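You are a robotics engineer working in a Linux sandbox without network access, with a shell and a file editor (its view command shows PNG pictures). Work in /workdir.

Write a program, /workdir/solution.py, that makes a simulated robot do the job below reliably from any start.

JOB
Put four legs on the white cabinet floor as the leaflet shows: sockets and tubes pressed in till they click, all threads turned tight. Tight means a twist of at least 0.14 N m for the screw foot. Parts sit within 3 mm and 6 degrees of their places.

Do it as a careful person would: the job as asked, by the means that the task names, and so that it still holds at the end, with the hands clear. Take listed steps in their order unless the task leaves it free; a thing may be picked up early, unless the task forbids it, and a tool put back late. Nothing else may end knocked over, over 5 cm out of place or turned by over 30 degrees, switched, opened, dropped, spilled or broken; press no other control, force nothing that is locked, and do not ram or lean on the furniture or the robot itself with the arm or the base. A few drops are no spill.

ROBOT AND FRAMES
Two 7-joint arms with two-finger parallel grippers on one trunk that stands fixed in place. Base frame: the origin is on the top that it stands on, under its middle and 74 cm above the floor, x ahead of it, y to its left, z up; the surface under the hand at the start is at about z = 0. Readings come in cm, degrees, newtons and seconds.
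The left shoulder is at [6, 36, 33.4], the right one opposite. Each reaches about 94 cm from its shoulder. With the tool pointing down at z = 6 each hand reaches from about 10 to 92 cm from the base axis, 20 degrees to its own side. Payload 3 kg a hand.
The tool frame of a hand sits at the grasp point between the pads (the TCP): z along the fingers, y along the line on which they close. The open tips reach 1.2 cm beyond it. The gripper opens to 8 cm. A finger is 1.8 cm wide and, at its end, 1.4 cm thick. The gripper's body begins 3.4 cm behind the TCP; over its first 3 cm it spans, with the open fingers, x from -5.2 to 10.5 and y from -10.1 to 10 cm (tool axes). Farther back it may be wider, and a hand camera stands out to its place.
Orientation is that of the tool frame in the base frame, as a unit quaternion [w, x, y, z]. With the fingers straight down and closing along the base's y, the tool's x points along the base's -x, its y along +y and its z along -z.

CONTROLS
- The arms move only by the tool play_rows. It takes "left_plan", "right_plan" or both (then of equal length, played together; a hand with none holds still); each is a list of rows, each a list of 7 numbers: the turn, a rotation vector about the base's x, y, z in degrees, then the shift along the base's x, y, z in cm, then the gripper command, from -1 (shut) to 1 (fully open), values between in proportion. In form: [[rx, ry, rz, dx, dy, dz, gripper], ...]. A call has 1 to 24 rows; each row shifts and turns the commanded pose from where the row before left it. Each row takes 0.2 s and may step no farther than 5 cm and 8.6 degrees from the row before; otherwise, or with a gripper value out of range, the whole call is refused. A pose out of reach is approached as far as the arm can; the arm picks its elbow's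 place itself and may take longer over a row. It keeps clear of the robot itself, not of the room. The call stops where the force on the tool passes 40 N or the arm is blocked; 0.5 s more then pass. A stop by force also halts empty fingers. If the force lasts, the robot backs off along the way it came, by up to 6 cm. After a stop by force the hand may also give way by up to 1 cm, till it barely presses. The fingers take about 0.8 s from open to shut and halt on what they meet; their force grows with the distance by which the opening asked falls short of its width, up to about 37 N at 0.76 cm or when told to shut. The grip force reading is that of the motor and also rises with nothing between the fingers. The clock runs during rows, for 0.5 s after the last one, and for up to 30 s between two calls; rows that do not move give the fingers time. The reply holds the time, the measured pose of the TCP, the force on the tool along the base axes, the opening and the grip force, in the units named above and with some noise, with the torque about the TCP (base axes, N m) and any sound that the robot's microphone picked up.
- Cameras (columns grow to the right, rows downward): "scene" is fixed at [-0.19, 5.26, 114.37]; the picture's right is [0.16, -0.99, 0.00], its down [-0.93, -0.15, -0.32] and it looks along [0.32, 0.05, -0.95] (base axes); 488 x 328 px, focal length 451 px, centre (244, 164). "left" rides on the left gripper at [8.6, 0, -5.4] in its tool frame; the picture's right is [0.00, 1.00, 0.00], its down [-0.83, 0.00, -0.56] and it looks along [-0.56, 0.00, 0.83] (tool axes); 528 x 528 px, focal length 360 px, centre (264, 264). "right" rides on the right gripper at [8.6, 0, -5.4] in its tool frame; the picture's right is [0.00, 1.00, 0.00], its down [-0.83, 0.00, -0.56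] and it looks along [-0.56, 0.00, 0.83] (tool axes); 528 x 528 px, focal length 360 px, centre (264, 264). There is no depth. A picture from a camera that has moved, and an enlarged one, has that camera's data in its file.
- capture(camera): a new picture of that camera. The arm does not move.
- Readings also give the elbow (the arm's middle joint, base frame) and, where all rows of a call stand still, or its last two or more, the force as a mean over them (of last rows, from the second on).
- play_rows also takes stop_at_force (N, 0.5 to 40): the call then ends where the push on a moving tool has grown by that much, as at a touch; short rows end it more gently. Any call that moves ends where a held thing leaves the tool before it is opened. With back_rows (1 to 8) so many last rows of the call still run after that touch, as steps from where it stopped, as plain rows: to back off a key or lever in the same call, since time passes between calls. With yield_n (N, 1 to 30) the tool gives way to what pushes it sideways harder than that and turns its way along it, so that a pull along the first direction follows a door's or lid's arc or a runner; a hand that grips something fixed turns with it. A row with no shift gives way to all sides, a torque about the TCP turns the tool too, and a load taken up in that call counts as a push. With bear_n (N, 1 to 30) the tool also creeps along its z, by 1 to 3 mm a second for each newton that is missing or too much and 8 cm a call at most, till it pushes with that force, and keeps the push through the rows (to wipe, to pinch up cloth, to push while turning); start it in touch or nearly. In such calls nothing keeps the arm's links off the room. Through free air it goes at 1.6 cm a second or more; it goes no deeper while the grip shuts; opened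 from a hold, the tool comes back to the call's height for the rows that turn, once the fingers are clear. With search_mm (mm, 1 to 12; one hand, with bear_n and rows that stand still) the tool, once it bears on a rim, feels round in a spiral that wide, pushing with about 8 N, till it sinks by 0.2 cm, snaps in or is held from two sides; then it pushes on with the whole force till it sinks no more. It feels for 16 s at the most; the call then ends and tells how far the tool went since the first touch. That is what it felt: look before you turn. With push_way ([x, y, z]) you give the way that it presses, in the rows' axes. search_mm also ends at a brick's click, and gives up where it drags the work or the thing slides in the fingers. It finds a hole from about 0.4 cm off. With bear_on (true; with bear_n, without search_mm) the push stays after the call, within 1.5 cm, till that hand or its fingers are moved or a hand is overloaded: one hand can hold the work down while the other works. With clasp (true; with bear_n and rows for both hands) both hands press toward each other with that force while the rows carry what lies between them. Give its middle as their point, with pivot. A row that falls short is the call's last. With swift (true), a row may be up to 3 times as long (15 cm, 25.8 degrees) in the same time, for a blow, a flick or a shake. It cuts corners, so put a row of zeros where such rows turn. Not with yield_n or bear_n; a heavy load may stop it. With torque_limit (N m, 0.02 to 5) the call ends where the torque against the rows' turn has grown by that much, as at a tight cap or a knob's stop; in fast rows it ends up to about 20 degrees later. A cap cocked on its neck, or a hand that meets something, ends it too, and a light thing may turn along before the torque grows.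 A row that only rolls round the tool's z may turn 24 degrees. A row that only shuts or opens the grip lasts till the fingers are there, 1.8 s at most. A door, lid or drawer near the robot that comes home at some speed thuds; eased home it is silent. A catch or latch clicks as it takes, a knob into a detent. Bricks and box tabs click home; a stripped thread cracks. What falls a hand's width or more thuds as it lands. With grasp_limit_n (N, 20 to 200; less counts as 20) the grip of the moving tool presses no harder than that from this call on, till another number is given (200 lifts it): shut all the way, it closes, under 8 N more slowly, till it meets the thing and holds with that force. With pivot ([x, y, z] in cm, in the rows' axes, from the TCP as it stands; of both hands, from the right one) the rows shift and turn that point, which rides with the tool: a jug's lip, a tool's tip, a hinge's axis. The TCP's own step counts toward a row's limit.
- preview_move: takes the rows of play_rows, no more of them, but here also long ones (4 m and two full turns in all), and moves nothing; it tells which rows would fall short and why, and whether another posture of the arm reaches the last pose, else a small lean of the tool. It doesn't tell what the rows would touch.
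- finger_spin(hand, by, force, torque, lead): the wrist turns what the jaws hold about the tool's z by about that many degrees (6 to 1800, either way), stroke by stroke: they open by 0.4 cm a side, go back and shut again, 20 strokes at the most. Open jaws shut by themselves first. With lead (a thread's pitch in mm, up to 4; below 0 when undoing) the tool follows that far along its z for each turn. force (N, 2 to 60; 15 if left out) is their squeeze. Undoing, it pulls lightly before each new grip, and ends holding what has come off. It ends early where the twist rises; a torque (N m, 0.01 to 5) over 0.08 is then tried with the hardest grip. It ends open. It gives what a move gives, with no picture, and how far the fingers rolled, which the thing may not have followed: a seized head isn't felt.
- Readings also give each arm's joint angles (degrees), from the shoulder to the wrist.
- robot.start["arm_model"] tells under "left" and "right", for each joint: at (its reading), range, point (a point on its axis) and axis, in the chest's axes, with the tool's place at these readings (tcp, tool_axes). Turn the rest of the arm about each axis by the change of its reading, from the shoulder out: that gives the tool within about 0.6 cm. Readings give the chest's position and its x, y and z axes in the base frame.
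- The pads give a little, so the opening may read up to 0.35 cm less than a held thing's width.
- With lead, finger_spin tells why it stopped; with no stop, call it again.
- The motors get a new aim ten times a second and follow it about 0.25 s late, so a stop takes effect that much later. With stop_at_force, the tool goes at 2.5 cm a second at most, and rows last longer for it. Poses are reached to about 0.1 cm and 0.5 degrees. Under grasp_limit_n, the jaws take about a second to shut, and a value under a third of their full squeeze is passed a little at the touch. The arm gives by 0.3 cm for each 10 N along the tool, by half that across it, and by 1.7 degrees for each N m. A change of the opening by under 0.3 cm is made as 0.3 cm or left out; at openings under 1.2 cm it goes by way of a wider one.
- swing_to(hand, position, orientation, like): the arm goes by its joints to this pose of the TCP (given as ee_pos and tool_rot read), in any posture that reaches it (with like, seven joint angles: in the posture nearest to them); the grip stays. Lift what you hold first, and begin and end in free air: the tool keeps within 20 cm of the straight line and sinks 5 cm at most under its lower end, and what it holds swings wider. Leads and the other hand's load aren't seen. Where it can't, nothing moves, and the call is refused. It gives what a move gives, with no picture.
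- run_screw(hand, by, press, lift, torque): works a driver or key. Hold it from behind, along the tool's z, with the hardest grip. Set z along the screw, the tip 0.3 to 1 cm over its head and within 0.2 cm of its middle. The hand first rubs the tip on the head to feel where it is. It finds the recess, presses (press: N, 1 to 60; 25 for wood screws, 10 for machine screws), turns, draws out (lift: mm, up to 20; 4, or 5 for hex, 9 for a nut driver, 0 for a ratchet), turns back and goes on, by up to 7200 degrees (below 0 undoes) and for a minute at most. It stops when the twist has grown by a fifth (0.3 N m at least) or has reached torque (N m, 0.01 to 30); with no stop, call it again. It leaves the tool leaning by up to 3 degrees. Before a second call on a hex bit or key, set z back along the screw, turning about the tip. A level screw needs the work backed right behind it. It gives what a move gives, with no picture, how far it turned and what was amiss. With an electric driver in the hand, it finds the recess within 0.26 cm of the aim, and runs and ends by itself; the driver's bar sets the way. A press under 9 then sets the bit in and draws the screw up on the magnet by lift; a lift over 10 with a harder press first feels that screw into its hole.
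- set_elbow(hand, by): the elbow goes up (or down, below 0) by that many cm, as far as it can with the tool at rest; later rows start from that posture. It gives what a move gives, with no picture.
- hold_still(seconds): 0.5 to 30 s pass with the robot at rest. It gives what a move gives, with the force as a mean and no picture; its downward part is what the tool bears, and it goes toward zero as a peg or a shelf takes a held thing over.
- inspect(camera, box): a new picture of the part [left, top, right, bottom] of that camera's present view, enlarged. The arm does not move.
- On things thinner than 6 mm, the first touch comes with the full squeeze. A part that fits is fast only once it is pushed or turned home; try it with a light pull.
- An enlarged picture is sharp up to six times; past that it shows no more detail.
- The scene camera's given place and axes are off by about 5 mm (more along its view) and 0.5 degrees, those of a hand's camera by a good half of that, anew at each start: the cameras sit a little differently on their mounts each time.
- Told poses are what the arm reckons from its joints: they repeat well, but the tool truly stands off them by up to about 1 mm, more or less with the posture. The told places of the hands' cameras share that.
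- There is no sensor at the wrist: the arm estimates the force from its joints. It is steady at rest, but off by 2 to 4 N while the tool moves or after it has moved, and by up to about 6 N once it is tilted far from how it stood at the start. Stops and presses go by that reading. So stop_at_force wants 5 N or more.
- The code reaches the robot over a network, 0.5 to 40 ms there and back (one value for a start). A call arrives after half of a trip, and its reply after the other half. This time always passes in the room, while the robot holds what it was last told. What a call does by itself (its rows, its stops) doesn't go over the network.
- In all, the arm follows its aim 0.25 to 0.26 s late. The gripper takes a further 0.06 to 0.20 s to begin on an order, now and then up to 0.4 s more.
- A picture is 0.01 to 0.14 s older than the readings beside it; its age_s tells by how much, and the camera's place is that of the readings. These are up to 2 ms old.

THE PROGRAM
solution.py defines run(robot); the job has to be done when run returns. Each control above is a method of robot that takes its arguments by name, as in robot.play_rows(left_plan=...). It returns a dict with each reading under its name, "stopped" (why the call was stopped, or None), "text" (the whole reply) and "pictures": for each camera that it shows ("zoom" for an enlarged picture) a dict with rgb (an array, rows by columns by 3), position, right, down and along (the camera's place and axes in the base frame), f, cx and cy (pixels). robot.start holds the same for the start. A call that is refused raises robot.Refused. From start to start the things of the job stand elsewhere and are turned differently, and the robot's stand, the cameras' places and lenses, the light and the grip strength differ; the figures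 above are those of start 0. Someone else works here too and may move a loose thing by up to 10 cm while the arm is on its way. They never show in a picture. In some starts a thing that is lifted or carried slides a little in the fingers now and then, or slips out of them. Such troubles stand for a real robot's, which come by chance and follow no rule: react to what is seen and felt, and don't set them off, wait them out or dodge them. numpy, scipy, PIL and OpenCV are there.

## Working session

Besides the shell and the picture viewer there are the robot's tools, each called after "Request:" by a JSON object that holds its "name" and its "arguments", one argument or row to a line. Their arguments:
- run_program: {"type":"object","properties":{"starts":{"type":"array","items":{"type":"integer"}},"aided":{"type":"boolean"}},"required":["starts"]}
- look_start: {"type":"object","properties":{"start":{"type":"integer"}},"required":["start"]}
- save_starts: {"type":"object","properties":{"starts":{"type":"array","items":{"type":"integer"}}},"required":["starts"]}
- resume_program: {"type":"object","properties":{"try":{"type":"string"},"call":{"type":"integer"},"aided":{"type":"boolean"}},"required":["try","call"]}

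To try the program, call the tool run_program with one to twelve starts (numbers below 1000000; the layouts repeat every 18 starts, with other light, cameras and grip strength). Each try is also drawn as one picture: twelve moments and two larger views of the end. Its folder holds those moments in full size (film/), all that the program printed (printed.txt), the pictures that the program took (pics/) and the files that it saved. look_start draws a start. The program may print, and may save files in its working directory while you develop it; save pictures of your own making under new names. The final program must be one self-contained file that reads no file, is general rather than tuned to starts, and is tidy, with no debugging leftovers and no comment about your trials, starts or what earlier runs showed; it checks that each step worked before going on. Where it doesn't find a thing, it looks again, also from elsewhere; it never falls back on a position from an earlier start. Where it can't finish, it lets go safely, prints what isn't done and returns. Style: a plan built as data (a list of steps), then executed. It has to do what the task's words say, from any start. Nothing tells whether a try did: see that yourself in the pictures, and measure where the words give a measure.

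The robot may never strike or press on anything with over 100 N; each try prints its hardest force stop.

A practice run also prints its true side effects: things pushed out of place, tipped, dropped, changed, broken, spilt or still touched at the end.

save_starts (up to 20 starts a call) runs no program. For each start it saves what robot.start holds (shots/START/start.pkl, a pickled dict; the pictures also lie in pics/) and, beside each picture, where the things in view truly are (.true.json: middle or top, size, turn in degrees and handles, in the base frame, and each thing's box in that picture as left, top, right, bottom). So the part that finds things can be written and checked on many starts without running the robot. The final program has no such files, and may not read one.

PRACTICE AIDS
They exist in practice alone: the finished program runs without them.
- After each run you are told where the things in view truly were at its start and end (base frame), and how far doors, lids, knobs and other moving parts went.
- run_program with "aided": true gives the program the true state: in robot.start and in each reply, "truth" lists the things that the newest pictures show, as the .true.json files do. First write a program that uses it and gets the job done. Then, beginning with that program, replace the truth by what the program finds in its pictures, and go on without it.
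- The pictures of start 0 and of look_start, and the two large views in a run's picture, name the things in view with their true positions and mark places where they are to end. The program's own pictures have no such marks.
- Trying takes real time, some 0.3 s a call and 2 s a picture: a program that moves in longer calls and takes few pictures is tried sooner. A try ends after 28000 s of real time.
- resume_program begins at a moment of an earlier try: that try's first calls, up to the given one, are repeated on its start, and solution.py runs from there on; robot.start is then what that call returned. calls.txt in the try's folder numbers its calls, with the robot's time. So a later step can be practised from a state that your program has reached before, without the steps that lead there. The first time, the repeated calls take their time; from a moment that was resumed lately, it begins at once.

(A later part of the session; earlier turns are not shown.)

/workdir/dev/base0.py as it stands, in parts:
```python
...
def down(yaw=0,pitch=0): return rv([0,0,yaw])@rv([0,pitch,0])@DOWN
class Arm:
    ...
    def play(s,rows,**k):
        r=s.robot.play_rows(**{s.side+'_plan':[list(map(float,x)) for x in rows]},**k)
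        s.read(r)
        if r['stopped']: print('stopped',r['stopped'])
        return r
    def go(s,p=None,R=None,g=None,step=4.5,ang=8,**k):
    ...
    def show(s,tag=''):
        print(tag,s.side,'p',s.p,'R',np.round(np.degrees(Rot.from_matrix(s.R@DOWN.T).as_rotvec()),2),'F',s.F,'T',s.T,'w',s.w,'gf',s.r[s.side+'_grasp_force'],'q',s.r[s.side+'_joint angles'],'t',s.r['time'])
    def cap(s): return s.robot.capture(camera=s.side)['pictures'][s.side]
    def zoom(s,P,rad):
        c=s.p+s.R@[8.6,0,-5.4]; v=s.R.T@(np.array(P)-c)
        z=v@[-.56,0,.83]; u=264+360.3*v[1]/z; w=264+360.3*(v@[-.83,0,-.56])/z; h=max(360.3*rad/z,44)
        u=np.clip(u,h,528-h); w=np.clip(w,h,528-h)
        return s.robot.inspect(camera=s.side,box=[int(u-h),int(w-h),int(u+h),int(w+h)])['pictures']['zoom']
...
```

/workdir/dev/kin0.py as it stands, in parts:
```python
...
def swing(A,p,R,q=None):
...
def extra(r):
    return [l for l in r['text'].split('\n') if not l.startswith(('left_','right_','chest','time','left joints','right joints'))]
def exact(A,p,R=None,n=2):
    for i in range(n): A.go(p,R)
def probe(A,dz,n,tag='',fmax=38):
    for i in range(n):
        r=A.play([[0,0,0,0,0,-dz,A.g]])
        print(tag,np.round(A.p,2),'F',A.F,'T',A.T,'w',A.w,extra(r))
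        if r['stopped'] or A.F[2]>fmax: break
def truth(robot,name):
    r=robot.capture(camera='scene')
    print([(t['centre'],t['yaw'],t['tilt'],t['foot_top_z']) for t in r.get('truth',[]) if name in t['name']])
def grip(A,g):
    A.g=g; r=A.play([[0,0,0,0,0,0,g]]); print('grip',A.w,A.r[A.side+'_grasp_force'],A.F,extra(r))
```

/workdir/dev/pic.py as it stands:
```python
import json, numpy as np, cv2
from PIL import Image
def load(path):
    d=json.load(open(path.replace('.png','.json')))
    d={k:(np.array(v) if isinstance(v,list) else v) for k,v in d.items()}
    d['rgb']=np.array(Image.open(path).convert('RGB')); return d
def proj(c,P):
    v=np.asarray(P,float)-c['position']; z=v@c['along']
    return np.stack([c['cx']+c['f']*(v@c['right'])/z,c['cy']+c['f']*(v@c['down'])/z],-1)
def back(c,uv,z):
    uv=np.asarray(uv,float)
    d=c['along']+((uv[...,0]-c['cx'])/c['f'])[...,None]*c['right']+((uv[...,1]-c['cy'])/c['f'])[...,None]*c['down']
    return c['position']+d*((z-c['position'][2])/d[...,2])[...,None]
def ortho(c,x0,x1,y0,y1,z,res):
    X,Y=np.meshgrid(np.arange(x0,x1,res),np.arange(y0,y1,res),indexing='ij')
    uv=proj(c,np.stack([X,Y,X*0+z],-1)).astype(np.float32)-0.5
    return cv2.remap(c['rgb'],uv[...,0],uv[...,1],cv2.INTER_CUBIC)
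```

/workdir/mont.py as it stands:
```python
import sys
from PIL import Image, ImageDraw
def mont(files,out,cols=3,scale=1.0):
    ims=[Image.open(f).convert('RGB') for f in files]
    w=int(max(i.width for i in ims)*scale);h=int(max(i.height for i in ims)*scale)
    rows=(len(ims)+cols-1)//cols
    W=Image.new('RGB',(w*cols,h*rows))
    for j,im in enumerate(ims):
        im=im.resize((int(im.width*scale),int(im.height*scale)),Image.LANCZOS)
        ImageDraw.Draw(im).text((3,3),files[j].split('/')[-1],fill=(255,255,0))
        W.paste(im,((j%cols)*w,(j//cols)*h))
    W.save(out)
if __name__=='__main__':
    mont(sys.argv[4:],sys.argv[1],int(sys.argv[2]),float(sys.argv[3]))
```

Request:
{"name": "run_program", "arguments": {
  "starts": [0],
  "aided": true
}}

```text
start 0: the program ran to its end; ended at 42 s after 47 calls; force stops 1, the hardest at 40 N; side effects: none; picture: runs/007_start0/film.png
truly, at the start (base frame, cm): leg socket middle [28.0, 36.5, 3.8], turned -90.0 degrees; leg socket middle [30.6, 54.7, 3.6], turned -80.0 degrees; leg socket middle [28.0, -12.5, 3.8], turned -90.0 degrees; leg socket middle [21.6, -31.5, 2.8], turned -142.0 degrees; leg tube middle [39.7, 41.2, 3.2], turned -91.0 degrees; leg tube middle [49.4, 52.1, 3.2], turned -163.0 degrees; leg tube middle [35.3, -8.2, 3.2], turned 72.0 degrees; leg tube middle [38.0, -30.7, 3.2], turned 117.0 degrees; screw foot middle [46.7, 36.5, 3.8], turned -90.0 degrees; screw foot middle [50.4, 44.5, 3.8], turned -137.0 degrees; screw foot middle [49.9, -8.6, 3.8], turned 95.0 degrees; screw foot middle [47.2, -27.0, 3.8], turned 122.0 degrees; leg leaflet middle [65.4, 14.8, 13.3], turned -90.0 degrees; cabinet floor middle [33.7, 12.0, 2.4], turned -90.0 degrees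; leg kit board middle [35.5, 12.0, 1.8], turned -90.0 degrees
truly, at the end (base frame, cm): leg socket middle [28.0, 36.5, 3.8], turned -90.0 degrees; leg socket middle [30.6, 54.7, 3.6], turned -80.0 degrees; leg socket middle [41.1, 0.8, 5.1], turned -92.0 degrees; leg socket middle [21.6, -31.5, 2.8], turned -142.0 degrees; leg tube middle [39.7, 40.4, 3.2], turned -94.0 degrees; leg tube middle [49.4, 52.1, 3.2], turned -163.0 degrees; leg tube middle [35.3, -7.9, 3.2], turned 87.0 degrees; leg tube middle [37.8, -30.4, 3.2], turned 123.0 degrees; screw foot middle [46.7, 36.5, 3.8], turned -90.0 degrees; screw foot middle [50.4, 44.5, 3.8], turned -137.0 degrees; screw foot middle [49.9, -8.6, 3.8], turned 95.0 degrees; cabinet floor middle [33.7, 12.0, 2.4], turned -90.0 degrees; leg kit board middle [35.5, 12.0, 1.8], turned -90.0 degrees; leg leaflet middle [65.4, 14.8, 13.3], turned -90.0 degrees
 0.17 -0.06] w 7.99 gf 0.0 q [12.2, -25.0, 4.8, 158.1, 69.3, 55.1, -120.5] t 16.7
swing [   7.8   -4.6   -3.1  158.2   87.7   75.2 -152.7] None real 1.6
 left p [40.16 15.42 22.22] R [-59.07 -58.66 -75.43] F [0.  0.9 0. ] T [-0.04 -0.15  0.06] w 7.99 gf 0.1 q [8.6, -4.4, -4.1, 158.0, 87.3, 75.3, -152.6] t 18.3
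swing [  15.4   26.     1.9   96.2   37.5  100.1 -140.5] None real 2.8
 left p [52.86  7.45 27.51] R [ -71.6   -19.28 -134.82] F [-1.3  1.  -1. ] T [-0.16 -0.12  0.09] w 7.99 gf 0.1 q [15.7, 26.0, 1.6, 96.2, 37.6, 100.2, -140.9] t 20.9
swing [-16.5 -36.4   1.4 150.3   0.9  66.1 -15.7] None real 4.1
 left p [40.03 45.   34.98] R [-0.23  0.    0.11] F [ 2.1 -0.1 -0.3] T [0.07 0.09 0.06] w 7.99 gf 0.0 q [-16.6, -36.3, 1.5, 150.2, 1.2, 66.1, -15.7] t 24.6
 [41.27  0.23  6.44] F [-0.3 -0.3  4.1] T [-0.09  0.16 -0.18] w 3.91 []
 [41.28  0.24  6.43] F [-0.7 -1.   6.8] T [-0.1   0.22 -0.16] w 3.91 []
 [41.3   0.25  6.42] F [-1.1 -1.4  9.5] T [-0.2   0.29 -0.16] w 3.91 []
 [41.31  0.26  6.42] F [-2.5 -2.2 12.2] T [-0.22  0.19 -0.17] w 3.91 []
 [41.31  0.27  6.41] F [-1.  -2.  13.3] T [-0.22  0.04 -0.23] w 3.91 []
 [41.31  0.27  6.41] F [-3.3 -4.  19.2] T [-0.29  0.06 -0.18] w 3.91 []
 [41.31  0.28  6.41] F [-3.3 -4.2 21. ] T [-0.31  0.06 -0.23] w 3.91 []
 [41.29  0.28  6.41] F [-4.4 -5.1 23.9] T [-0.34  0.06 -0.18] w 3.91 []
 [41.29  0.29  6.41] F [-4.9 -5.7 26.3] T [-0.37  0.05 -0.2 ] w 3.91 []
 [41.3   0.3   6.41] F [-5.5 -6.3 28.6] T [-0.4   0.06 -0.2 ] w 3.91 []
 [41.3   0.3   6.41] F [-6.6 -4.8 30.7] T [-0.35  0.05 -0.24] w 3.91 []
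 [41.31  0.31  6.4 ] F [-7.9 -5.9 35.5] T [-0.42  0.07 -0.24] w 3.91 []
stopped stopped in row 1 (right hand): the force on the tool passed its limit at 40 N (the readings are from after the stop); the commanded pose is now the measured one
 [41.31  0.35  6.37] F [-0.2  1.   1.7] T [-0.05 -0.01 -0.11] w 3.91 ['stops so far: 1, the hardest at 40 N', 'stopped in row 1 (right hand): the force on the tool passed its limit at 40 N (the readings are from after the stop); the commanded pose is now the measured one']
[([28.0, 36.5, 3.8], -90.0, 0, [1.8, 5.9]), ([30.6, 54.7, 3.6], -80.0, 0, [1.5, 5.7]), ([41.3, 0.4, 5.4], -90.0, 0, [3.3, 7.5]), ([21.6, -31.5, 2.8], -142.0, 24, [-1.0, 6.5])]
grip 5.99 0.0 [-0.1  0.8  1.5] ['stops so far: 1, the hardest at 40 N']
[([28.0, 36.5, 3.8], -90.0, 0, [1.8, 5.9]), ([30.6, 54.7, 3.6], -80.0, 0, [1.5, 5.7]), ([41.1, 0.8, 5.1], -92.0, 11, [2.4, 7.8]), ([21.6, -31.5, 2.8], -142.0, 24, [-1.0, 6.5])]
```

```bash
cd /workdir; D=$(ls -d runs/*start0 | tail -1); head -c 3500 $D/printed.txt;  python3 mont.py pics/a.png 3 1 $(ls $D/pics/*.png | grep -v 000_ | grep -v scene)
```

```text
swing [-13.3 -36.4  -1.4 150.3  -0.9  66.1 -14.1] None real 1.2
 left p [39.96 45.02 35.  ] R [ 0.   -0.11  0.  ] F [2.4 1.1 1.4] T [0.02 0.17 0.  ] w 7.99 gf 0.0 q [-12.6, -36.5, -2.0, 150.4, -1.3, 66.0, -13.7] t 1.6
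swing [ 40.8 -27.7   7.3 168.3   5.4  39.3  43.1] None real 1.9
 right p [ 27.99 -12.53  19.98] R [0.   0.11 0.  ] F [0.7 1.1 2.3] T [-0.04  0.16  0.03] w 7.99 gf 0.0 q [39.3, -27.8, 9.1, 168.3, 6.8, 39.5, 42.1] t 4.4
grip 5.99 0.1 [0.7 1.1 2.2] []
grip 3.91 36.7 [0.5 1.1 1.8] []
 right p [ 28.   -12.58   4.88] R [-0.23  0.34  0.  ] F [0.5 1.1 1.8] T [-0.03  0.05  0.1 ] w 3.91 gf 36.7 q [35.8, 8.7, 7.2, 167.6, -13.1, 4.2, 56.0] t 10.6
 right p [ 27.93 -12.51  22.03] R [-0.23  0.34  0.  ] F [-1.3  1.1 -0.6] T [-0.15 -0.05 -0.11] w 3.91 gf 37.0 q [35.7, -31.3, 12.9, 166.8, 9.7, 44.7, 39.9] t 11.9
swing [  12.3  -25.1    4.6  158.2   69.3   55.  -120.4] None real 3.4
 left p [40.1  14.39 28.76] R [-39.91 -39.78 -83.62] F [0.9 1.7 0.9] T [-0.03  0.17 -0.06] w 7.99 gf 0.0 q [12.2, -25.0, 4.8, 158.1, 69.3, 55.1, -120.5] t 16.7
swing [   7.8   -4.6   -3.1  158.2   87.7   75.2 -152.7] None real 1.6
 left p [40.16 15.42 22.22] R [-59.07 -58.66 -75.43] F [0.  0.9 0. ] T [-0.04 -0.15  0.06] w 7.99 gf 0.1 q [8.6, -4.4, -4.1, 158.0, 87.3, 75.3, -152.6] t 18.3
swing [  15.4   26.     1.9   96.2   37.5  100.1 -140.5] None real 2.8
 left p [52.86  7.45 27.51] R [ -71.6   -19.28 -134.82] F [-1.3  1.  -1. ] T [-0.16 -0.12  0.09] w 7.99 gf 0.1 q [15.7, 26.0, 1.6, 96.2, 37.6, 100.2, -140.9] t 20.9
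swing [-16.5 -36.4   1.4 150.3   0.9  66.1 -15.7] None real 4.1
 left p [40.03 45.   34.98] R [-0.23  0.    0.11] F [ 2.1 -0.1 -0.3] T [0.07 0.09 0.06] w 7.99 gf 0.0 q [-16.6, -36.3, 1.5, 150.2, 1.2, 66.1, -15.7] t 24.6
 [41.27  0.23  6.44] F [-0.3 -0.3  4.1] T [-0.09  0.16 -0.18] w 3.91 []
 [41.28  0.24  6.43] F [-0.7 -1.   6.8] T [-0.1   0.22 -0.16] w 3.91 []
 [41.3   0.25  6.42] F [-1.1 -1.4  9.5] T [-0.2   0.29 -0.16] w 3.91 []
 [41.31  0.26  6.42] F [-2.5 -2.2 12.2] T [-0.22  0.19 -0.17] w 3.91 []
 [41.31  0.27  6.41] F [-1.  -2.  13.3] T [-0.22  0.04 -0.23] w 3.91 []
 [41.31  0.27  6.41] F [-3.3 -4.  19.2] T [-0.29  0.06 -0.18] w 3.91 []
 [41.31  0.28  6.41] F [-3.3 -4.2 21. ] T [-0.31  0.06 -0.23] w 3.91 []
 [41.29  0.28  6.41] F [-4.4 -5.1 23.9] T [-0.34  0.06 -0.18] w 3.91 []
 [41.29  0.29  6.41] F [-4.9 -5.7 26.3] T [-0.37  0.05 -0.2 ] w 3.91 []
 [41.3   0.3   6.41] F [-5.5 -6.3 28.6] T [-0.4   0.06 -0.2 ] w 3.91 []
 [41.3   0.3   6.41] F [-6.6 -4.8 30.7] T [-0.35  0.05 -0.24] w 3.91 []
 [41.31  0.31  6.4 ] F [-7.9 -5.9 35.5] T [-0.42  0.07 -0.24] w 3.91 []
stopped stopped in row 1 (right hand): the force on the tool passed its limit at 40 N (the readings are from after the stop); the commanded pose is now the measured one
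 [41.31  0.35  6.37] F [-0.2  1.   1.7] T [-0.05 -0.01 -0.11] w 3.91 ['stops so far: 1, the hardest at 40 N', 'stopped in row 1 (right hand): the force on the tool passed its limit at 40 N (the readings are from after the stop); the commanded pose is now the measured one']
[([28.0, 36.5, 3.8], -90.0, 0, [1.8, 5.9]), ([30.6, 54.7, 3.6], -80.0, 0, [1.5, 5.7]), ([41.3, 0.4, 5.4], -90.0, 0, [3.3, 7.5]), ([21.6, -31.5, 2.8], -142.0, 24, [-1.0, 6.5])]
grip 5.99 0.0 [-0.1  0.8  1.5] ['stops so far: 1, the hardest at 40 N']
[([28.0, 36.5, 3.8], -90.0, 0, [1.8, 5.9]), ([30.6, 54.7, 3.6], -80.0, 0, [1.5, 5.7]), ([41.1, 0.8, 5.1], -92.0, 11, [2.4, 7.8]), ([21.6, -31.5, 2.8], -142.0, 24, [-1.0, 6.5])]
```

View /workdir/pics/a.png

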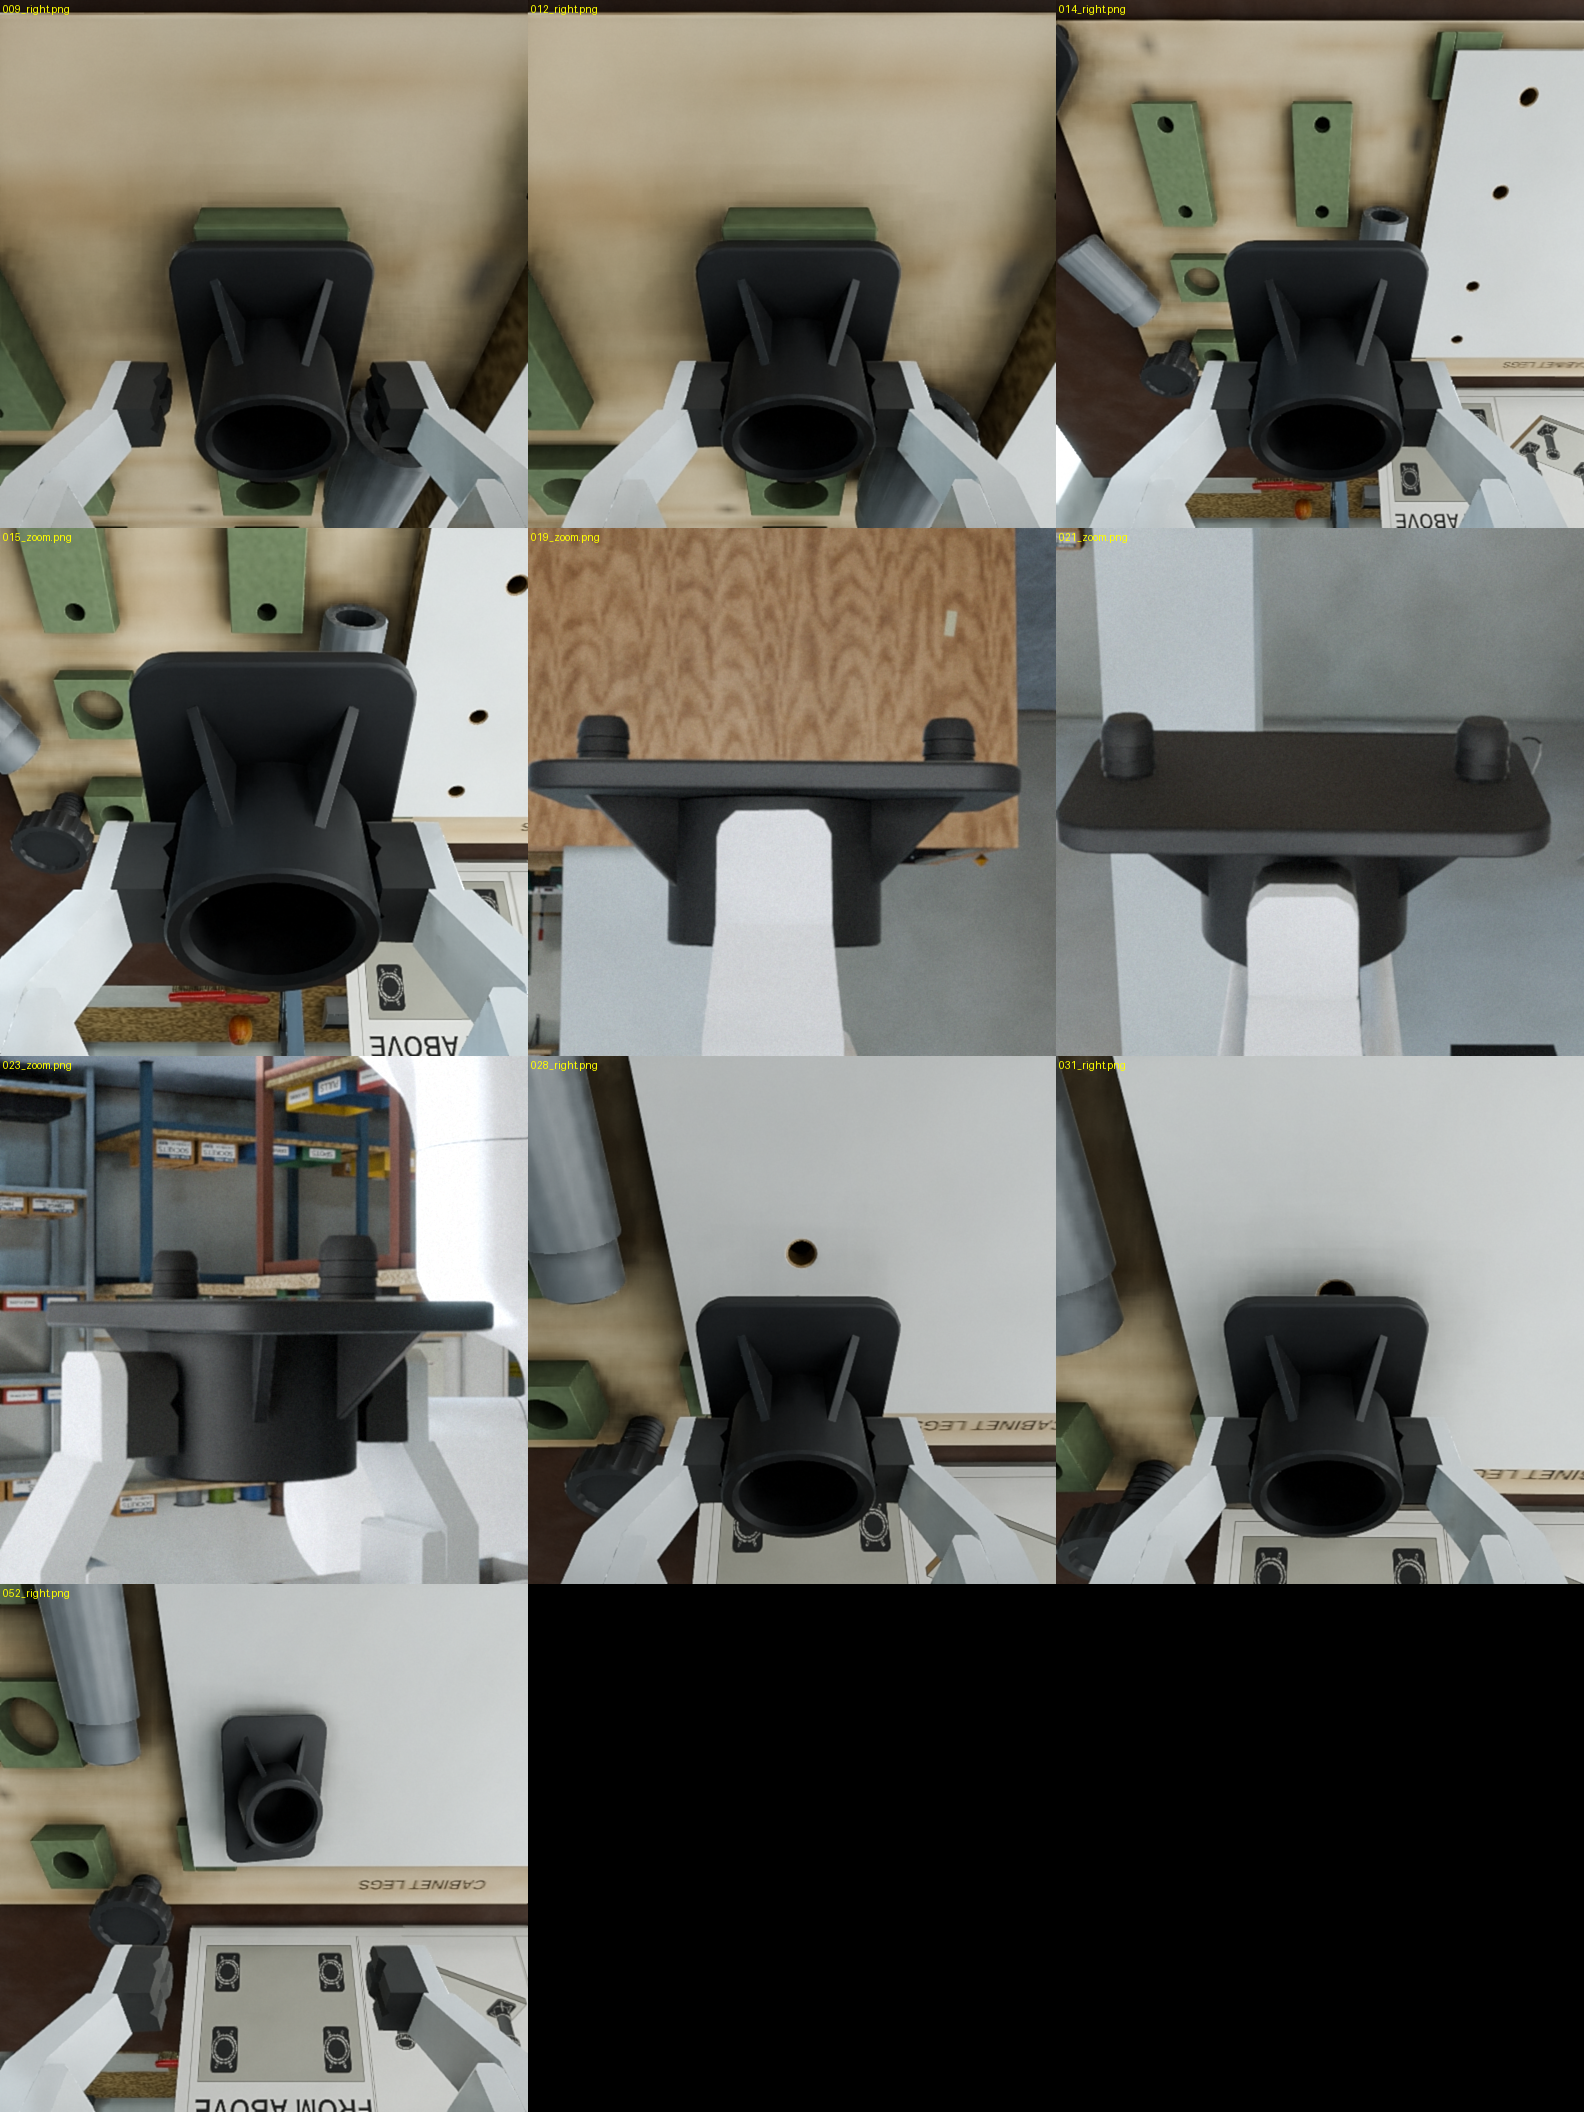

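```bash
cd /workdir; D=$(ls -d runs/*start0 | tail -1); sed -n 24,34p $D/calls.txt | tr '\n' ';'
cat dev/base0.py dev/kin0.py > solution.py; cat >> solution.py <<'E'
def run(robot):
    L=Arm(robot,'left'); R=Arm(robot,'right'); R.g=-1
    R.show()
    r=R.go(R.p+[0.1,0.2,-1.0],stop_at_force=6); R.show(); print(extra(r))
    r=R.play([[0,0,0,0,0,0,-1]]*3,bear_n=15,search_mm=4); R.show(); print(extra(r))
    truth(robot,'socket')
    probe(R,0.1,16)
    truth(robot,'socket')
    grip(R,0.5); R.go(R.p+[0,0,10]); R.cap(); truth(robot,'socket')
E
```

```text
24 26.8 s capture;25 27.5 s play_rows;26 28.3 s play_rows;27 28.3 s capture;28 29.0 s play_rows;29 29.8 s play_rows;30 30.5 s play_rows;31 31.3 s play_rows;32 32.0 s play_rows;33 32.8 s play_rows;34 33.5 s play_rows;
```

Request:
{"name": "resume_program", "arguments": {
  "try": "runs/007_start0",
  "call": 27,
  "aided": true
}}

```text
start 0: the program ran to its end; ended at 53 s after 24 calls; force stops 1, the hardest at 41 N; side effects: none; picture: runs/008_start0/film.png
truly, at the start (base frame, cm): leg socket middle [28.0, 36.5, 3.8], turned -90.0 degrees; leg socket middle [30.6, 54.7, 3.6], turned -80.0 degrees; leg socket middle [28.0, -12.5, 3.8], turned -90.0 degrees; leg socket middle [21.6, -31.5, 2.8], turned -142.0 degrees; leg tube middle [39.7, 41.2, 3.2], turned -91.0 degrees; leg tube middle [49.4, 52.1, 3.2], turned -163.0 degrees; leg tube middle [35.3, -8.2, 3.2], turned 72.0 degrees; leg tube middle [38.0, -30.7, 3.2], turned 117.0 degrees; screw foot middle [46.7, 36.5, 3.8], turned -90.0 degrees; screw foot middle [50.4, 44.5, 3.8], turned -137.0 degrees; screw foot middle [49.9, -8.6, 3.8], turned 95.0 degrees; screw foot middle [47.2, -27.0, 3.8], turned 122.0 degrees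; leg leaflet middle [65.4, 14.8, 13.3], turned -90.0 degrees; cabinet floor middle [33.7, 12.0, 2.4], turned -90.0 degrees; leg kit board middle [35.5, 12.0, 1.8], turned -90.0 degrees
truly, at the end (base frame, cm): leg socket middle [28.0, 36.5, 3.8], turned -90.0 degrees; leg socket middle [30.6, 54.7, 3.6], turned -80.0 degrees; leg socket middle [41.2, 0.5, 4.3], turned -90.0 degrees; leg socket middle [21.6, -31.5, 2.8], turned -142.0 degrees; leg tube middle [39.7, 40.4, 3.2], turned -94.0 degrees; leg tube middle [49.4, 52.1, 3.2], turned -163.0 degrees; leg tube middle [35.3, -7.9, 3.2], turned 87.0 degrees; leg tube middle [37.8, -30.4, 3.2], turned 123.0 degrees; screw foot middle [46.7, 36.5, 3.8], turned -90.0 degrees; screw foot middle [50.4, 44.5, 3.8], turned -137.0 degrees; screw foot middle [49.9, -8.6, 3.8], turned 95.0 degrees; cabinet floor middle [33.7, 12.0, 2.4], turned -90.0 degrees; leg kit board middle [35.5, 12.0, 1.8], turned -90.0 degrees; leg leaflet middle [65.4, 14.8, 13.3], turned -90.0 degrees
 measured one
 right p [41.16  0.47  5.53] R [-0.23 -0.69  0.11] F [-0.9  0.6  0.6] T [-0.01  0.01 -0.11] w 3.91 gf 36.8 q [34.7, 24.1, 9.9, 135.0, -12.7, 21.3, 55.4] t 38.6
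['the right tool went since the first touch: [-0.05, 0.03, 0.03]', 'stopped in row 3 (right hand): it sank and bears again, or is held from two sides; the commanded pose is now the measured one']
[([28.0, 36.5, 3.8], -90.0, 0, [1.8, 5.9]), ([30.6, 54.7, 3.6], -80.0, 0, [1.5, 5.7]), ([41.2, 0.5, 4.5], -90.0, 1, [2.3, 6.6]), ([21.6, -31.5, 2.8], -142.0, 24, [-1.0, 6.5])]
 [41.16  0.46  5.51] F [-1.1 -0.3  3.2] T [-0.01  0.06 -0.06] w 3.91 []
 [41.17  0.47  5.5 ] F [-1.6 -1.1  5.9] T [-0.02  0.09 -0.03] w 3.91 []
 [41.17  0.47  5.49] F [-2.3 -1.7  8.5] T [-0.05  0.13 -0.01] w 3.91 []
 [41.17  0.47  5.49] F [-2.9 -2.5 11.1] T [-0.07  0.13  0.02] w 3.91 []
 [41.18  0.48  5.48] F [-3.8 -3.3 13.6] T [-0.07  0.14  0.04] w 3.91 []
 [41.19  0.48  5.48] F [-4.4 -4.1 16.2] T [-0.09  0.17  0.05] w 3.91 []
 [41.19  0.48  5.48] F [-2.8 -4.2 17.8] T [-0.08  0.13  0.07] w 3.91 []
 [41.18  0.49  5.47] F [-3.7 -4.7 20.2] T [-0.1   0.13  0.05] w 3.91 []
 [41.19  0.49  5.46] F [-4.3 -5.3 22.7] T [-0.14  0.13  0.07] w 3.91 []
 [41.18  0.46  5.39] F [-5.4 -6.8 25.4] T [0.01 0.1  0.02] w 3.91 ['heard: snap']
 [41.18  0.47  5.39] F [-5.3 -6.4 26.6] T [0.   0.07 0.04] w 3.91 []
 [41.18  0.47  5.38] F [-6.4 -7.2 29.1] T [-0.02  0.04  0.05] w 3.91 []
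 [41.19  0.47  5.38] F [-7.  -7.5 31.6] T [-0.03  0.05  0.06] w 3.91 []
 [41.19  0.48  5.38] F [-8.2 -8.7 34.2] T [-0.02  0.    0.06] w 3.91 []
 [41.2   0.48  5.38] F [-8.5 -8.9 36.3] T [-0.03  0.02  0.06] w 3.91 []
stopped stopped in row 1 (right hand): the force on the tool passed its limit at 41 N (the readings are from after the stop); the commanded pose is now the measured one
 [41.18  0.44  5.37] F [-0.9  0.   0.7] T [ 0.03 -0.01 -0.07] w 3.91 ['stops so far: 1, the hardest at 41 N', 'stopped in row 1 (right hand): the force on the tool passed its limit at 41 N (the readings are from after the stop); the commanded pose is now the measured one']
[([28.0, 36.5, 3.8], -90.0, 0, [1.8, 5.9]), ([30.6, 54.7, 3.6], -80.0, 0, [1.5, 5.7]), ([41.2, 0.5, 4.3], -90.0, 0, [2.3, 6.4]), ([21.6, -31.5, 2.8], -142.0, 24, [-1.0, 6.5])]
grip 5.99 0.0 [-0.8  0.3  0.9] ['stops so far: 1, the hardest at 41 N']
[([28.0, 36.5, 3.8], -90.0, 0, [1.8, 5.9]), ([30.6, 54.7, 3.6], -80.0, 0, [1.5, 5.7]), ([41.2, 0.5, 4.3], -90.0, 0, [2.3, 6.4]), ([21.6, -31.5, 2.8], -142.0, 24, [-1.0, 6.5])]
```

```bash
cd /workdir; tail -3 runs/008_start0/calls.txt
cat dev/base0.py dev/kin0.py > solution.py; cat >> solution.py <<'E'
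def run(robot):
    L=Arm(robot,'left'); R=Arm(robot,'right')
    a=np.array([np.cos(np.radians(33)),np.sin(np.radians(33)),0]); c=np.array([37.8,-30.4,3.2])
    al=20; Rg=down(33,-al); p=c-1.2*a+[0,0,0.1]
    R.go([41,0,25]); swing(R,p-14*Rg[:,2],Rg); grip(R,0.3); R.cap()
    exact(R,p,Rg); R.show(); R.cap(); grip(R,-1); R.go(R.p+[0,0,15]); R.cap()
    Ri=down(-90,90-al)
    swing(R,[41.2,-4,22],Ri); R.cap()
    exact(R,[41.2,-2.5,13],Ri); R.cap()
    exact(R,[41.2,0.5,12.5],Ri); R.cap(); truth(robot,'tube')
    r=R.go(R.p+[0,0,-3.5],stop_at_force=6); R.show(); print(extra(r)); truth(robot,'tube')
    r=R.play([[0,0,0,0,0,0,-1]]*3,bear_n=12,search_mm=4,push_way=[0,0,-1]); R.show(); print(extra(r))
    truth(robot,'tube')
    probe(R,0.1,22)
    truth(robot,'tube'); R.cap()
    grip(R,0.5); R.go(R.p-8*R.R[:,2]); R.cap(); truth(robot,'tube')
E
```

```text
49 53.2 s play_rows
50 53.2 s capture
51 53.3 s capture
```

Request:
{"name": "resume_program", "arguments": {
  "try": "runs/008_start0",
  "call": 50,
  "aided": true
}}

```text
start 0: the program ran to its end; ended at 107 s after 51 calls; force stops 1, the hardest at 41 N; side effects: none; picture: runs/009_start0/film.png
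truly, at the start (base frame, cm): leg socket middle [28.0, 36.5, 3.8], turned -90.0 degrees; leg socket middle [30.6, 54.7, 3.6], turned -80.0 degrees; leg socket middle [28.0, -12.5, 3.8], turned -90.0 degrees; leg socket middle [21.6, -31.5, 2.8], turned -142.0 degrees; leg tube middle [39.7, 41.2, 3.2], turned -91.0 degrees; leg tube middle [49.4, 52.1, 3.2], turned -163.0 degrees; leg tube middle [35.3, -8.2, 3.2], turned 72.0 degrees; leg tube middle [38.0, -30.7, 3.2], turned 117.0 degrees; screw foot middle [46.7, 36.5, 3.8], turned -90.0 degrees; screw foot middle [50.4, 44.5, 3.8], turned -137.0 degrees; screw foot middle [49.9, -8.6, 3.8], turned 95.0 degrees; screw foot middle [47.2, -27.0, 3.8], turned 122.0 degrees; leg leaflet middle [65.4, 14.8, 13.3], turned -90.0 degrees; cabinet floor middle [33.7, 12.0, 2.4], turned -90.0 degrees; leg kit board middle [35.5, 12.0, 1.8], turned -90.0 degrees
truly, at the end (base frame, cm): leg socket middle [28.0, 36.5, 3.8], turned -90.0 degrees; leg socket middle [30.6, 54.7, 3.6], turned -80.0 degrees; leg socket middle [41.2, 0.5, 4.3], turned -90.0 degrees; leg socket middle [21.6, -31.5, 2.8], turned -143.0 degrees; leg tube middle [39.7, 40.4, 3.2], turned -94.0 degrees; leg tube middle [49.4, 52.1, 3.2], turned -163.0 degrees; leg tube middle [35.3, -7.9, 3.2], turned 87.0 degrees; leg tube middle [38.8, -27.7, 3.2], turned -74.0 degrees; screw foot middle [46.7, 36.5, 3.8], turned -90.0 degrees; screw foot middle [50.4, 44.5, 3.8], turned -137.0 degrees; screw foot middle [49.9, -8.6, 3.8], turned 95.0 degrees; screw foot middle [47.2, -27.0, 3.8], turned 122.0 degrees; cabinet floor middle [33.7, 12.0, 2.4], turned -90.0 degrees; leg kit board middle [35.5, 12.0, 1.8], turned -90.0 degrees
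8 ['stops so far: 1, the hardest at 41 N']
 [ 37.35 -26.81   5.13] F [-1.6 -0.2  2.4] T [ 0.01 -0.05  0.04] w 3.28 ['stops so far: 1, the hardest at 41 N']
 [ 37.34 -26.84   4.97] F [-1.6  0.5  2.4] T [-0.03  0.07  0.08] w 3.28 ['stops so far: 1, the hardest at 41 N']
 [ 37.34 -26.82   4.86] F [-1.4  0.5  1.4] T [-0.02  0.07  0.05] w 3.28 ['stops so far: 1, the hardest at 41 N']
 [ 37.35 -26.83   4.84] F [-0.9  0.2  4.4] T [0.03 0.03 0.05] w 3.28 ['stops so far: 1, the hardest at 41 N']
 [ 37.35 -26.82   4.84] F [-0.8 -0.5  4.1] T [0.   0.01 0.03] w 3.28 ['stops so far: 1, the hardest at 41 N']
 [ 37.34 -26.83   4.83] F [-1.6 -0.3  7.6] T [ 0.07 -0.03  0.05] w 3.28 ['stops so far: 1, the hardest at 41 N']
 [ 37.34 -26.84   4.82] F [-2.4  0.  10.3] T [ 0.11 -0.06  0.07] w 3.28 ['stops so far: 1, the hardest at 41 N']
 [ 37.35 -26.85   4.81] F [-3.4  0.  12.7] T [ 0.14 -0.11  0.08] w 3.28 ['stops so far: 1, the hardest at 41 N']
 [ 37.34 -26.87   4.79] F [-4.2 -0.1 15.4] T [ 0.19 -0.19  0.08] w 3.28 ['stops so far: 1, the hardest at 41 N']
 [ 37.31 -26.88   4.71] F [-5.2 -0.7 18.1] T [ 0.18 -0.18  0.06] w 3.28 ['stops so far: 1, the hardest at 41 N']
 [ 37.3  -26.87   4.68] F [-4.7 -3.2 18.4] T [ 0.14 -0.18 -0.01] w 3.28 ['stops so far: 1, the hardest at 41 N']
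 [ 37.27 -26.89   4.59] F [-5.7 -3.5 19. ] T [ 0.15 -0.19  0.03] w 3.28 ['stops so far: 1, the hardest at 41 N']
 [ 37.22 -26.87   4.47] F [-5.9 -3.6 19.2] T [ 0.16 -0.2   0.05] w 3.28 ['stops so far: 1, the hardest at 41 N']
 [ 37.34 -26.89   4.31] F [-4.8 -1.6 17.6] T [ 0.2  -0.25  0.05] w 3.28 ['stops so far: 1, the hardest at 41 N']
 [ 37.31 -26.87   4.27] F [-3.4 -2.7 17.3] T [ 0.19 -0.22  0.03] w 3.28 ['stops so far: 1, the hardest at 41 N']
 [ 37.3  -26.86   4.15] F [-4.9 -3.  17.8] T [ 0.19 -0.2   0.04] w 3.28 ['stops so far: 1, the hardest at 41 N']
 [ 37.27 -26.87   4.09] F [-4.9 -1.7 20.2] T [ 0.23 -0.18  0.16] w 3.28 ['stops so far: 1, the hardest at 41 N']
 [ 37.25 -26.87   4.04] F [-5.1 -1.5 20.5] T [ 0.22 -0.2   0.16] w 3.28 ['stops so far: 1, the hardest at 41 N']
[([39.7, 40.4, 3.2], -94.0, 90, [0.9, 5.5]), ([49.4, 52.1, 3.2], -163.0, 90, [1.4, 5.0]), ([35.3, -7.9, 3.2], 87.0, 90, [1.3, 5.2]), ([38.4, -26.5, 4.1], -178.0, 96, [1.9, 6.3])]
grip 5.96 0.1 [-1.2  0.9  0.4] ['stops so far: 1, the hardest at 41 N']
[([39.7, 40.4, 3.2], -94.0, 90, [0.9, 5.5]), ([49.4, 52.1, 3.2], -163.0, 90, [1.4, 5.0]), ([35.3, -7.9, 3.2], 87.0, 90, [1.3, 5.2]), ([38.8, -27.7, 3.2], -74.0, 90, [0.8, 5.7])]
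```

```bash
cd /workdir; D=$(ls -d runs/*start0 | tail -1); head -c 2600 $D/printed.txt | cut -c1-260;  python3 mont.py pics/a.png 4 0.75 $(ls $D/pics/*.png | grep -v 000_ | grep -v scene)
```

```text
swing [ -16.7  -11.7   -4.1  164.6 -133.4  -21.1   83.3] None real 3.3
 right p [ 32.72 -33.67  16.44] R [  5.84 -19.38  32.45] F [0.  0.  0.6] T [0.23 0.12 0.02] w 7.99 gf 0.1 q [-19.7, -11.8, -1.5, 165.0, -132.0, -21.5, 81.8] t 58.3
grip 5.2 0.1 [-0.1  0.   0.5] ['stops so far: 1, the hardest at 41 N']
 right p [ 36.81 -31.05   3.34] R [  5.61 -19.62  32.7 ] F [1.3 0.  0.5] T [ 0.1   0.35 -0.1 ] w 5.2 gf 0.0 q [98.9, -41.5, -123.8, 159.1, -131.9, 20.1, 64.3] t 63.2
grip 3.28 37.0 [ 0.9 -0.4 -0.1] ['stops so far: 1, the hardest at 41 N']
refused [41.2, -4, 22] [ 30.  -1.  -3. 151. 103.  60.  32.] it found no way there; nothing moved
[([39.7, 40.4, 3.2], -94.0, 90, [0.9, 5.5]), ([49.4, 52.1, 3.2], -163.0, 90, [1.4, 5.0]), ([35.3, -7.9, 3.2], 87.0, 90, [1.3, 5.2]), ([38.4, -26.4, 16.8], 28.0, 82, [14.5, 19.1])]
 right p [ 37.34 -26.81  13.61] R [14.67 -9.47 17.09] F [-1.1  0.5 -0.1] T [-0.01 -0.11 -0.04] w 3.28 gf 36.6 q [-117.3, -14.2, 110.2, 153.1, -115.6, -33.4, 98.4] t 74.5
['stops so far: 1, the hardest at 41 N']
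[([39.7, 40.4, 3.2], -94.0, 90, [0.9, 5.5]), ([49.4, 52.1, 3.2], -163.0, 90, [1.4, 5.0]), ([35.3, -7.9, 3.2], 87.0, 90, [1.3, 5.2]), ([38.5, -26.3, 13.3], 27.0, 82, [11.0, 15.6])]
 right p [ 37.33 -26.84   5.55] R [14.67 -9.47 17.09] F [-0.4  0.2  1.1] T [0.08 0.17 0.06] w 3.28 gf 37.1 q [-143.2, -25.9, 137.1, 158.9, -81.3, -33.8, 62.3] t 87.1
['stops so far: 1, the hardest at 41 N']
[([39.7, 40.4, 3.2], -94.0, 90, [0.9, 5.5]), ([49.4, 52.1, 3.2], -163.0, 90, [1.4, 5.0]), ([35.3, -7.9, 3.2], 87.0, 90, [1.3, 5.2]), ([38.5, -26.4, 5.2], 28.0, 82, [2.9, 7.5])]
 [ 37.34 -26.84   5.44] F [-0.9 -0.5  0.9] T [0.11 0.04 0.03] w 3.28 ['stops so far: 1, the hardest at 41 N']
 [ 37.33 -26.84   5.34] F [-2.1 -0.2  0.9] T [ 0.06 -0.12  0.07] w 3.28 ['stops so far: 1, the hardest at 41 N']
 [ 37.35 -26.81   5.18] F [-2.1  0.   1.5] T [-0.01 -0.07  0.03] w 3.28 ['stops so far: 1, the hardest at 41 N']
 [ 37.36 -26.8    5.2 ] F [-2.2  0.2  1.9] T [-0.05 -0.09  0.01] w 3.28 ['stops so far: 1, the hardest at 41 N']
 [ 37.35 -26.81   5.13] F [-1.6 -0.2  2.4] T [ 0.01 -0.05  0.04] w 3.28 ['stops so far: 1, the hardest at 41 N']
 [ 37.34 -26.84   4.97] F [-1.6  0.5  2.4] T [-0.03  0.07  0.08] w 3.28 ['stops so far: 1, the hardest at 41 N']
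 [ 37.34 -26.82   4.86] F [-1.4  0.5  1.4] T [-0.02  0.07  0.05] w 3.28 ['stops so far: 1, the hardest at 41 N']
 [ 37.35 -26.83   4.84] F [-0.9  0.2  4.4] T [0.03 0.03 0.05] w 3.28 ['stops so far: 1, the hardest at 41 N']
 [ 37.35 -26.82   4.84] F [-0.8 -0.5  4.1] T [0.   0.01 0.03] w 3.28 ['stops so far: 1, the hardest at 41
```

View /workdir/pics/a.png

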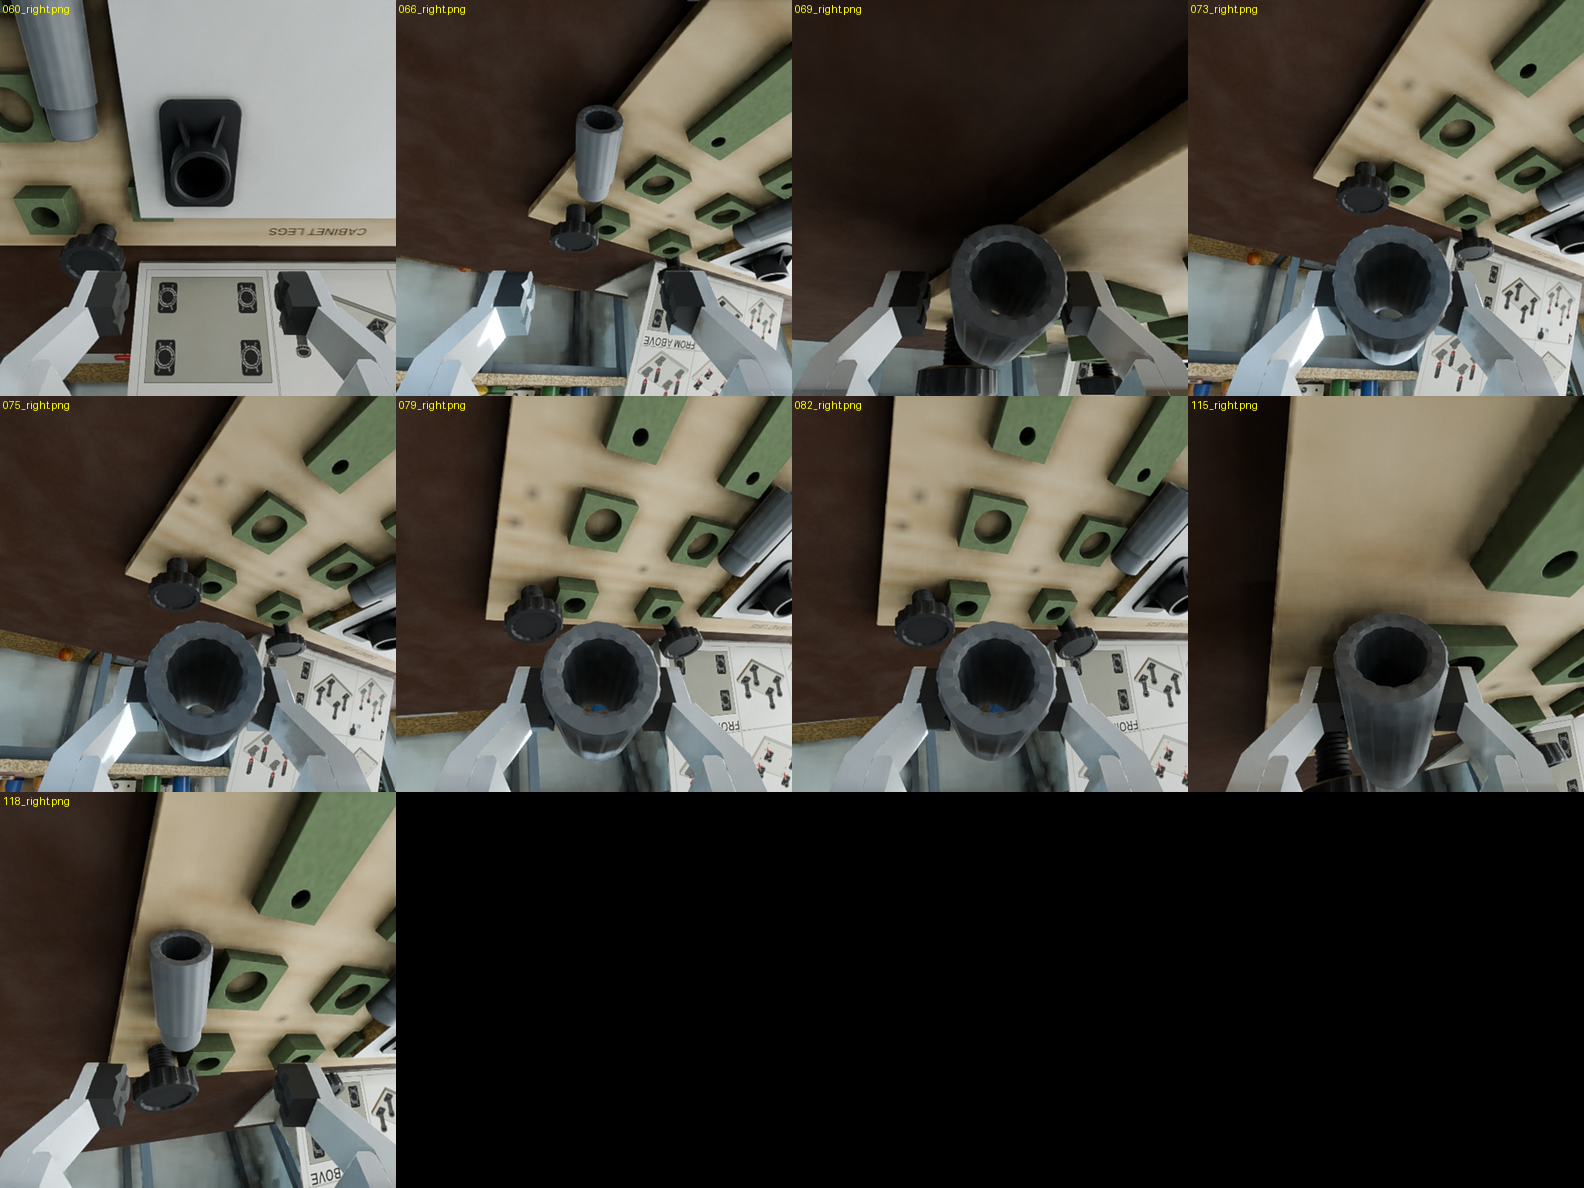

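```bash
cd /workdir; cat >> dev/pic.py <<'E'
def plane(c,O,U,V,ur,vr,res,step=1):
    u=np.arange(ur[0],ur[1],res); v=np.arange(vr[0],vr[1],res)
    P=np.array(O,float)+u[None,:,None]*np.array(U,float)+v[:,None,None]*np.array(V,float)
    uv=proj(c,P).astype(np.float32)-0.5
    o=np.ascontiguousarray(cv2.remap(c['rgb'],uv[...,0],uv[...,1],cv2.INTER_CUBIC)); g=o.copy()
    for a in np.arange(np.ceil(ur[0]/step)*step,ur[1],step):
        x=int(round((a-ur[0])/res)); cv2.line(g,(x,0),(x,len(v)),(255,0,0),1); cv2.putText(o,'%g'%a,(x+1,10),0,.35,(0,0,255)); cv2.putText(g,'%g'%a,(x+1,10),0,.35,(0,0,255))
    for a in np.arange(np.ceil(vr[0]/step)*step,vr[1],step):
        y=int(round((a-vr[0])/res)); cv2.line(g,(0,y),(len(u),y),(255,0,0),1); cv2.putText(o,'%g'%a,(0,y-1),0,.35,(0,0,255)); cv2.putText(g,'%g'%a,(0,y-1),0,.35,(0,0,255))
    return (o*0.6+g*0.4).astype(np.uint8)
E
cat dev/base0.py dev/kin0.py > solution.py; cat >> solution.py <<'E'
def run(robot):
    L=Arm(robot,'left'); R=Arm(robot,'right')
    swing(L,[45,30,30],down(0))
    Rl=down(90,-56); al=Rl@np.array([-.56,0,.83])
    for i,yaw in enumerate((0,-90,90)):
        swing(L,[45,30,30],down(yaw)); L.show()
        for z in (32,45):
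            c=np.array([45,30,z])-50*al
            if i==0 or True:
                swing(R,c-Rl@[8.6,0,-5.4],Rl)
            R.zoom([45,30,33 if z==32 else 44],11.5 if z==32 else 18)
    grip(L,0.0); R.go(R.p-[0,0,15]); R.zoom([45,30,32],5)
E

```

```text
(no output)
```

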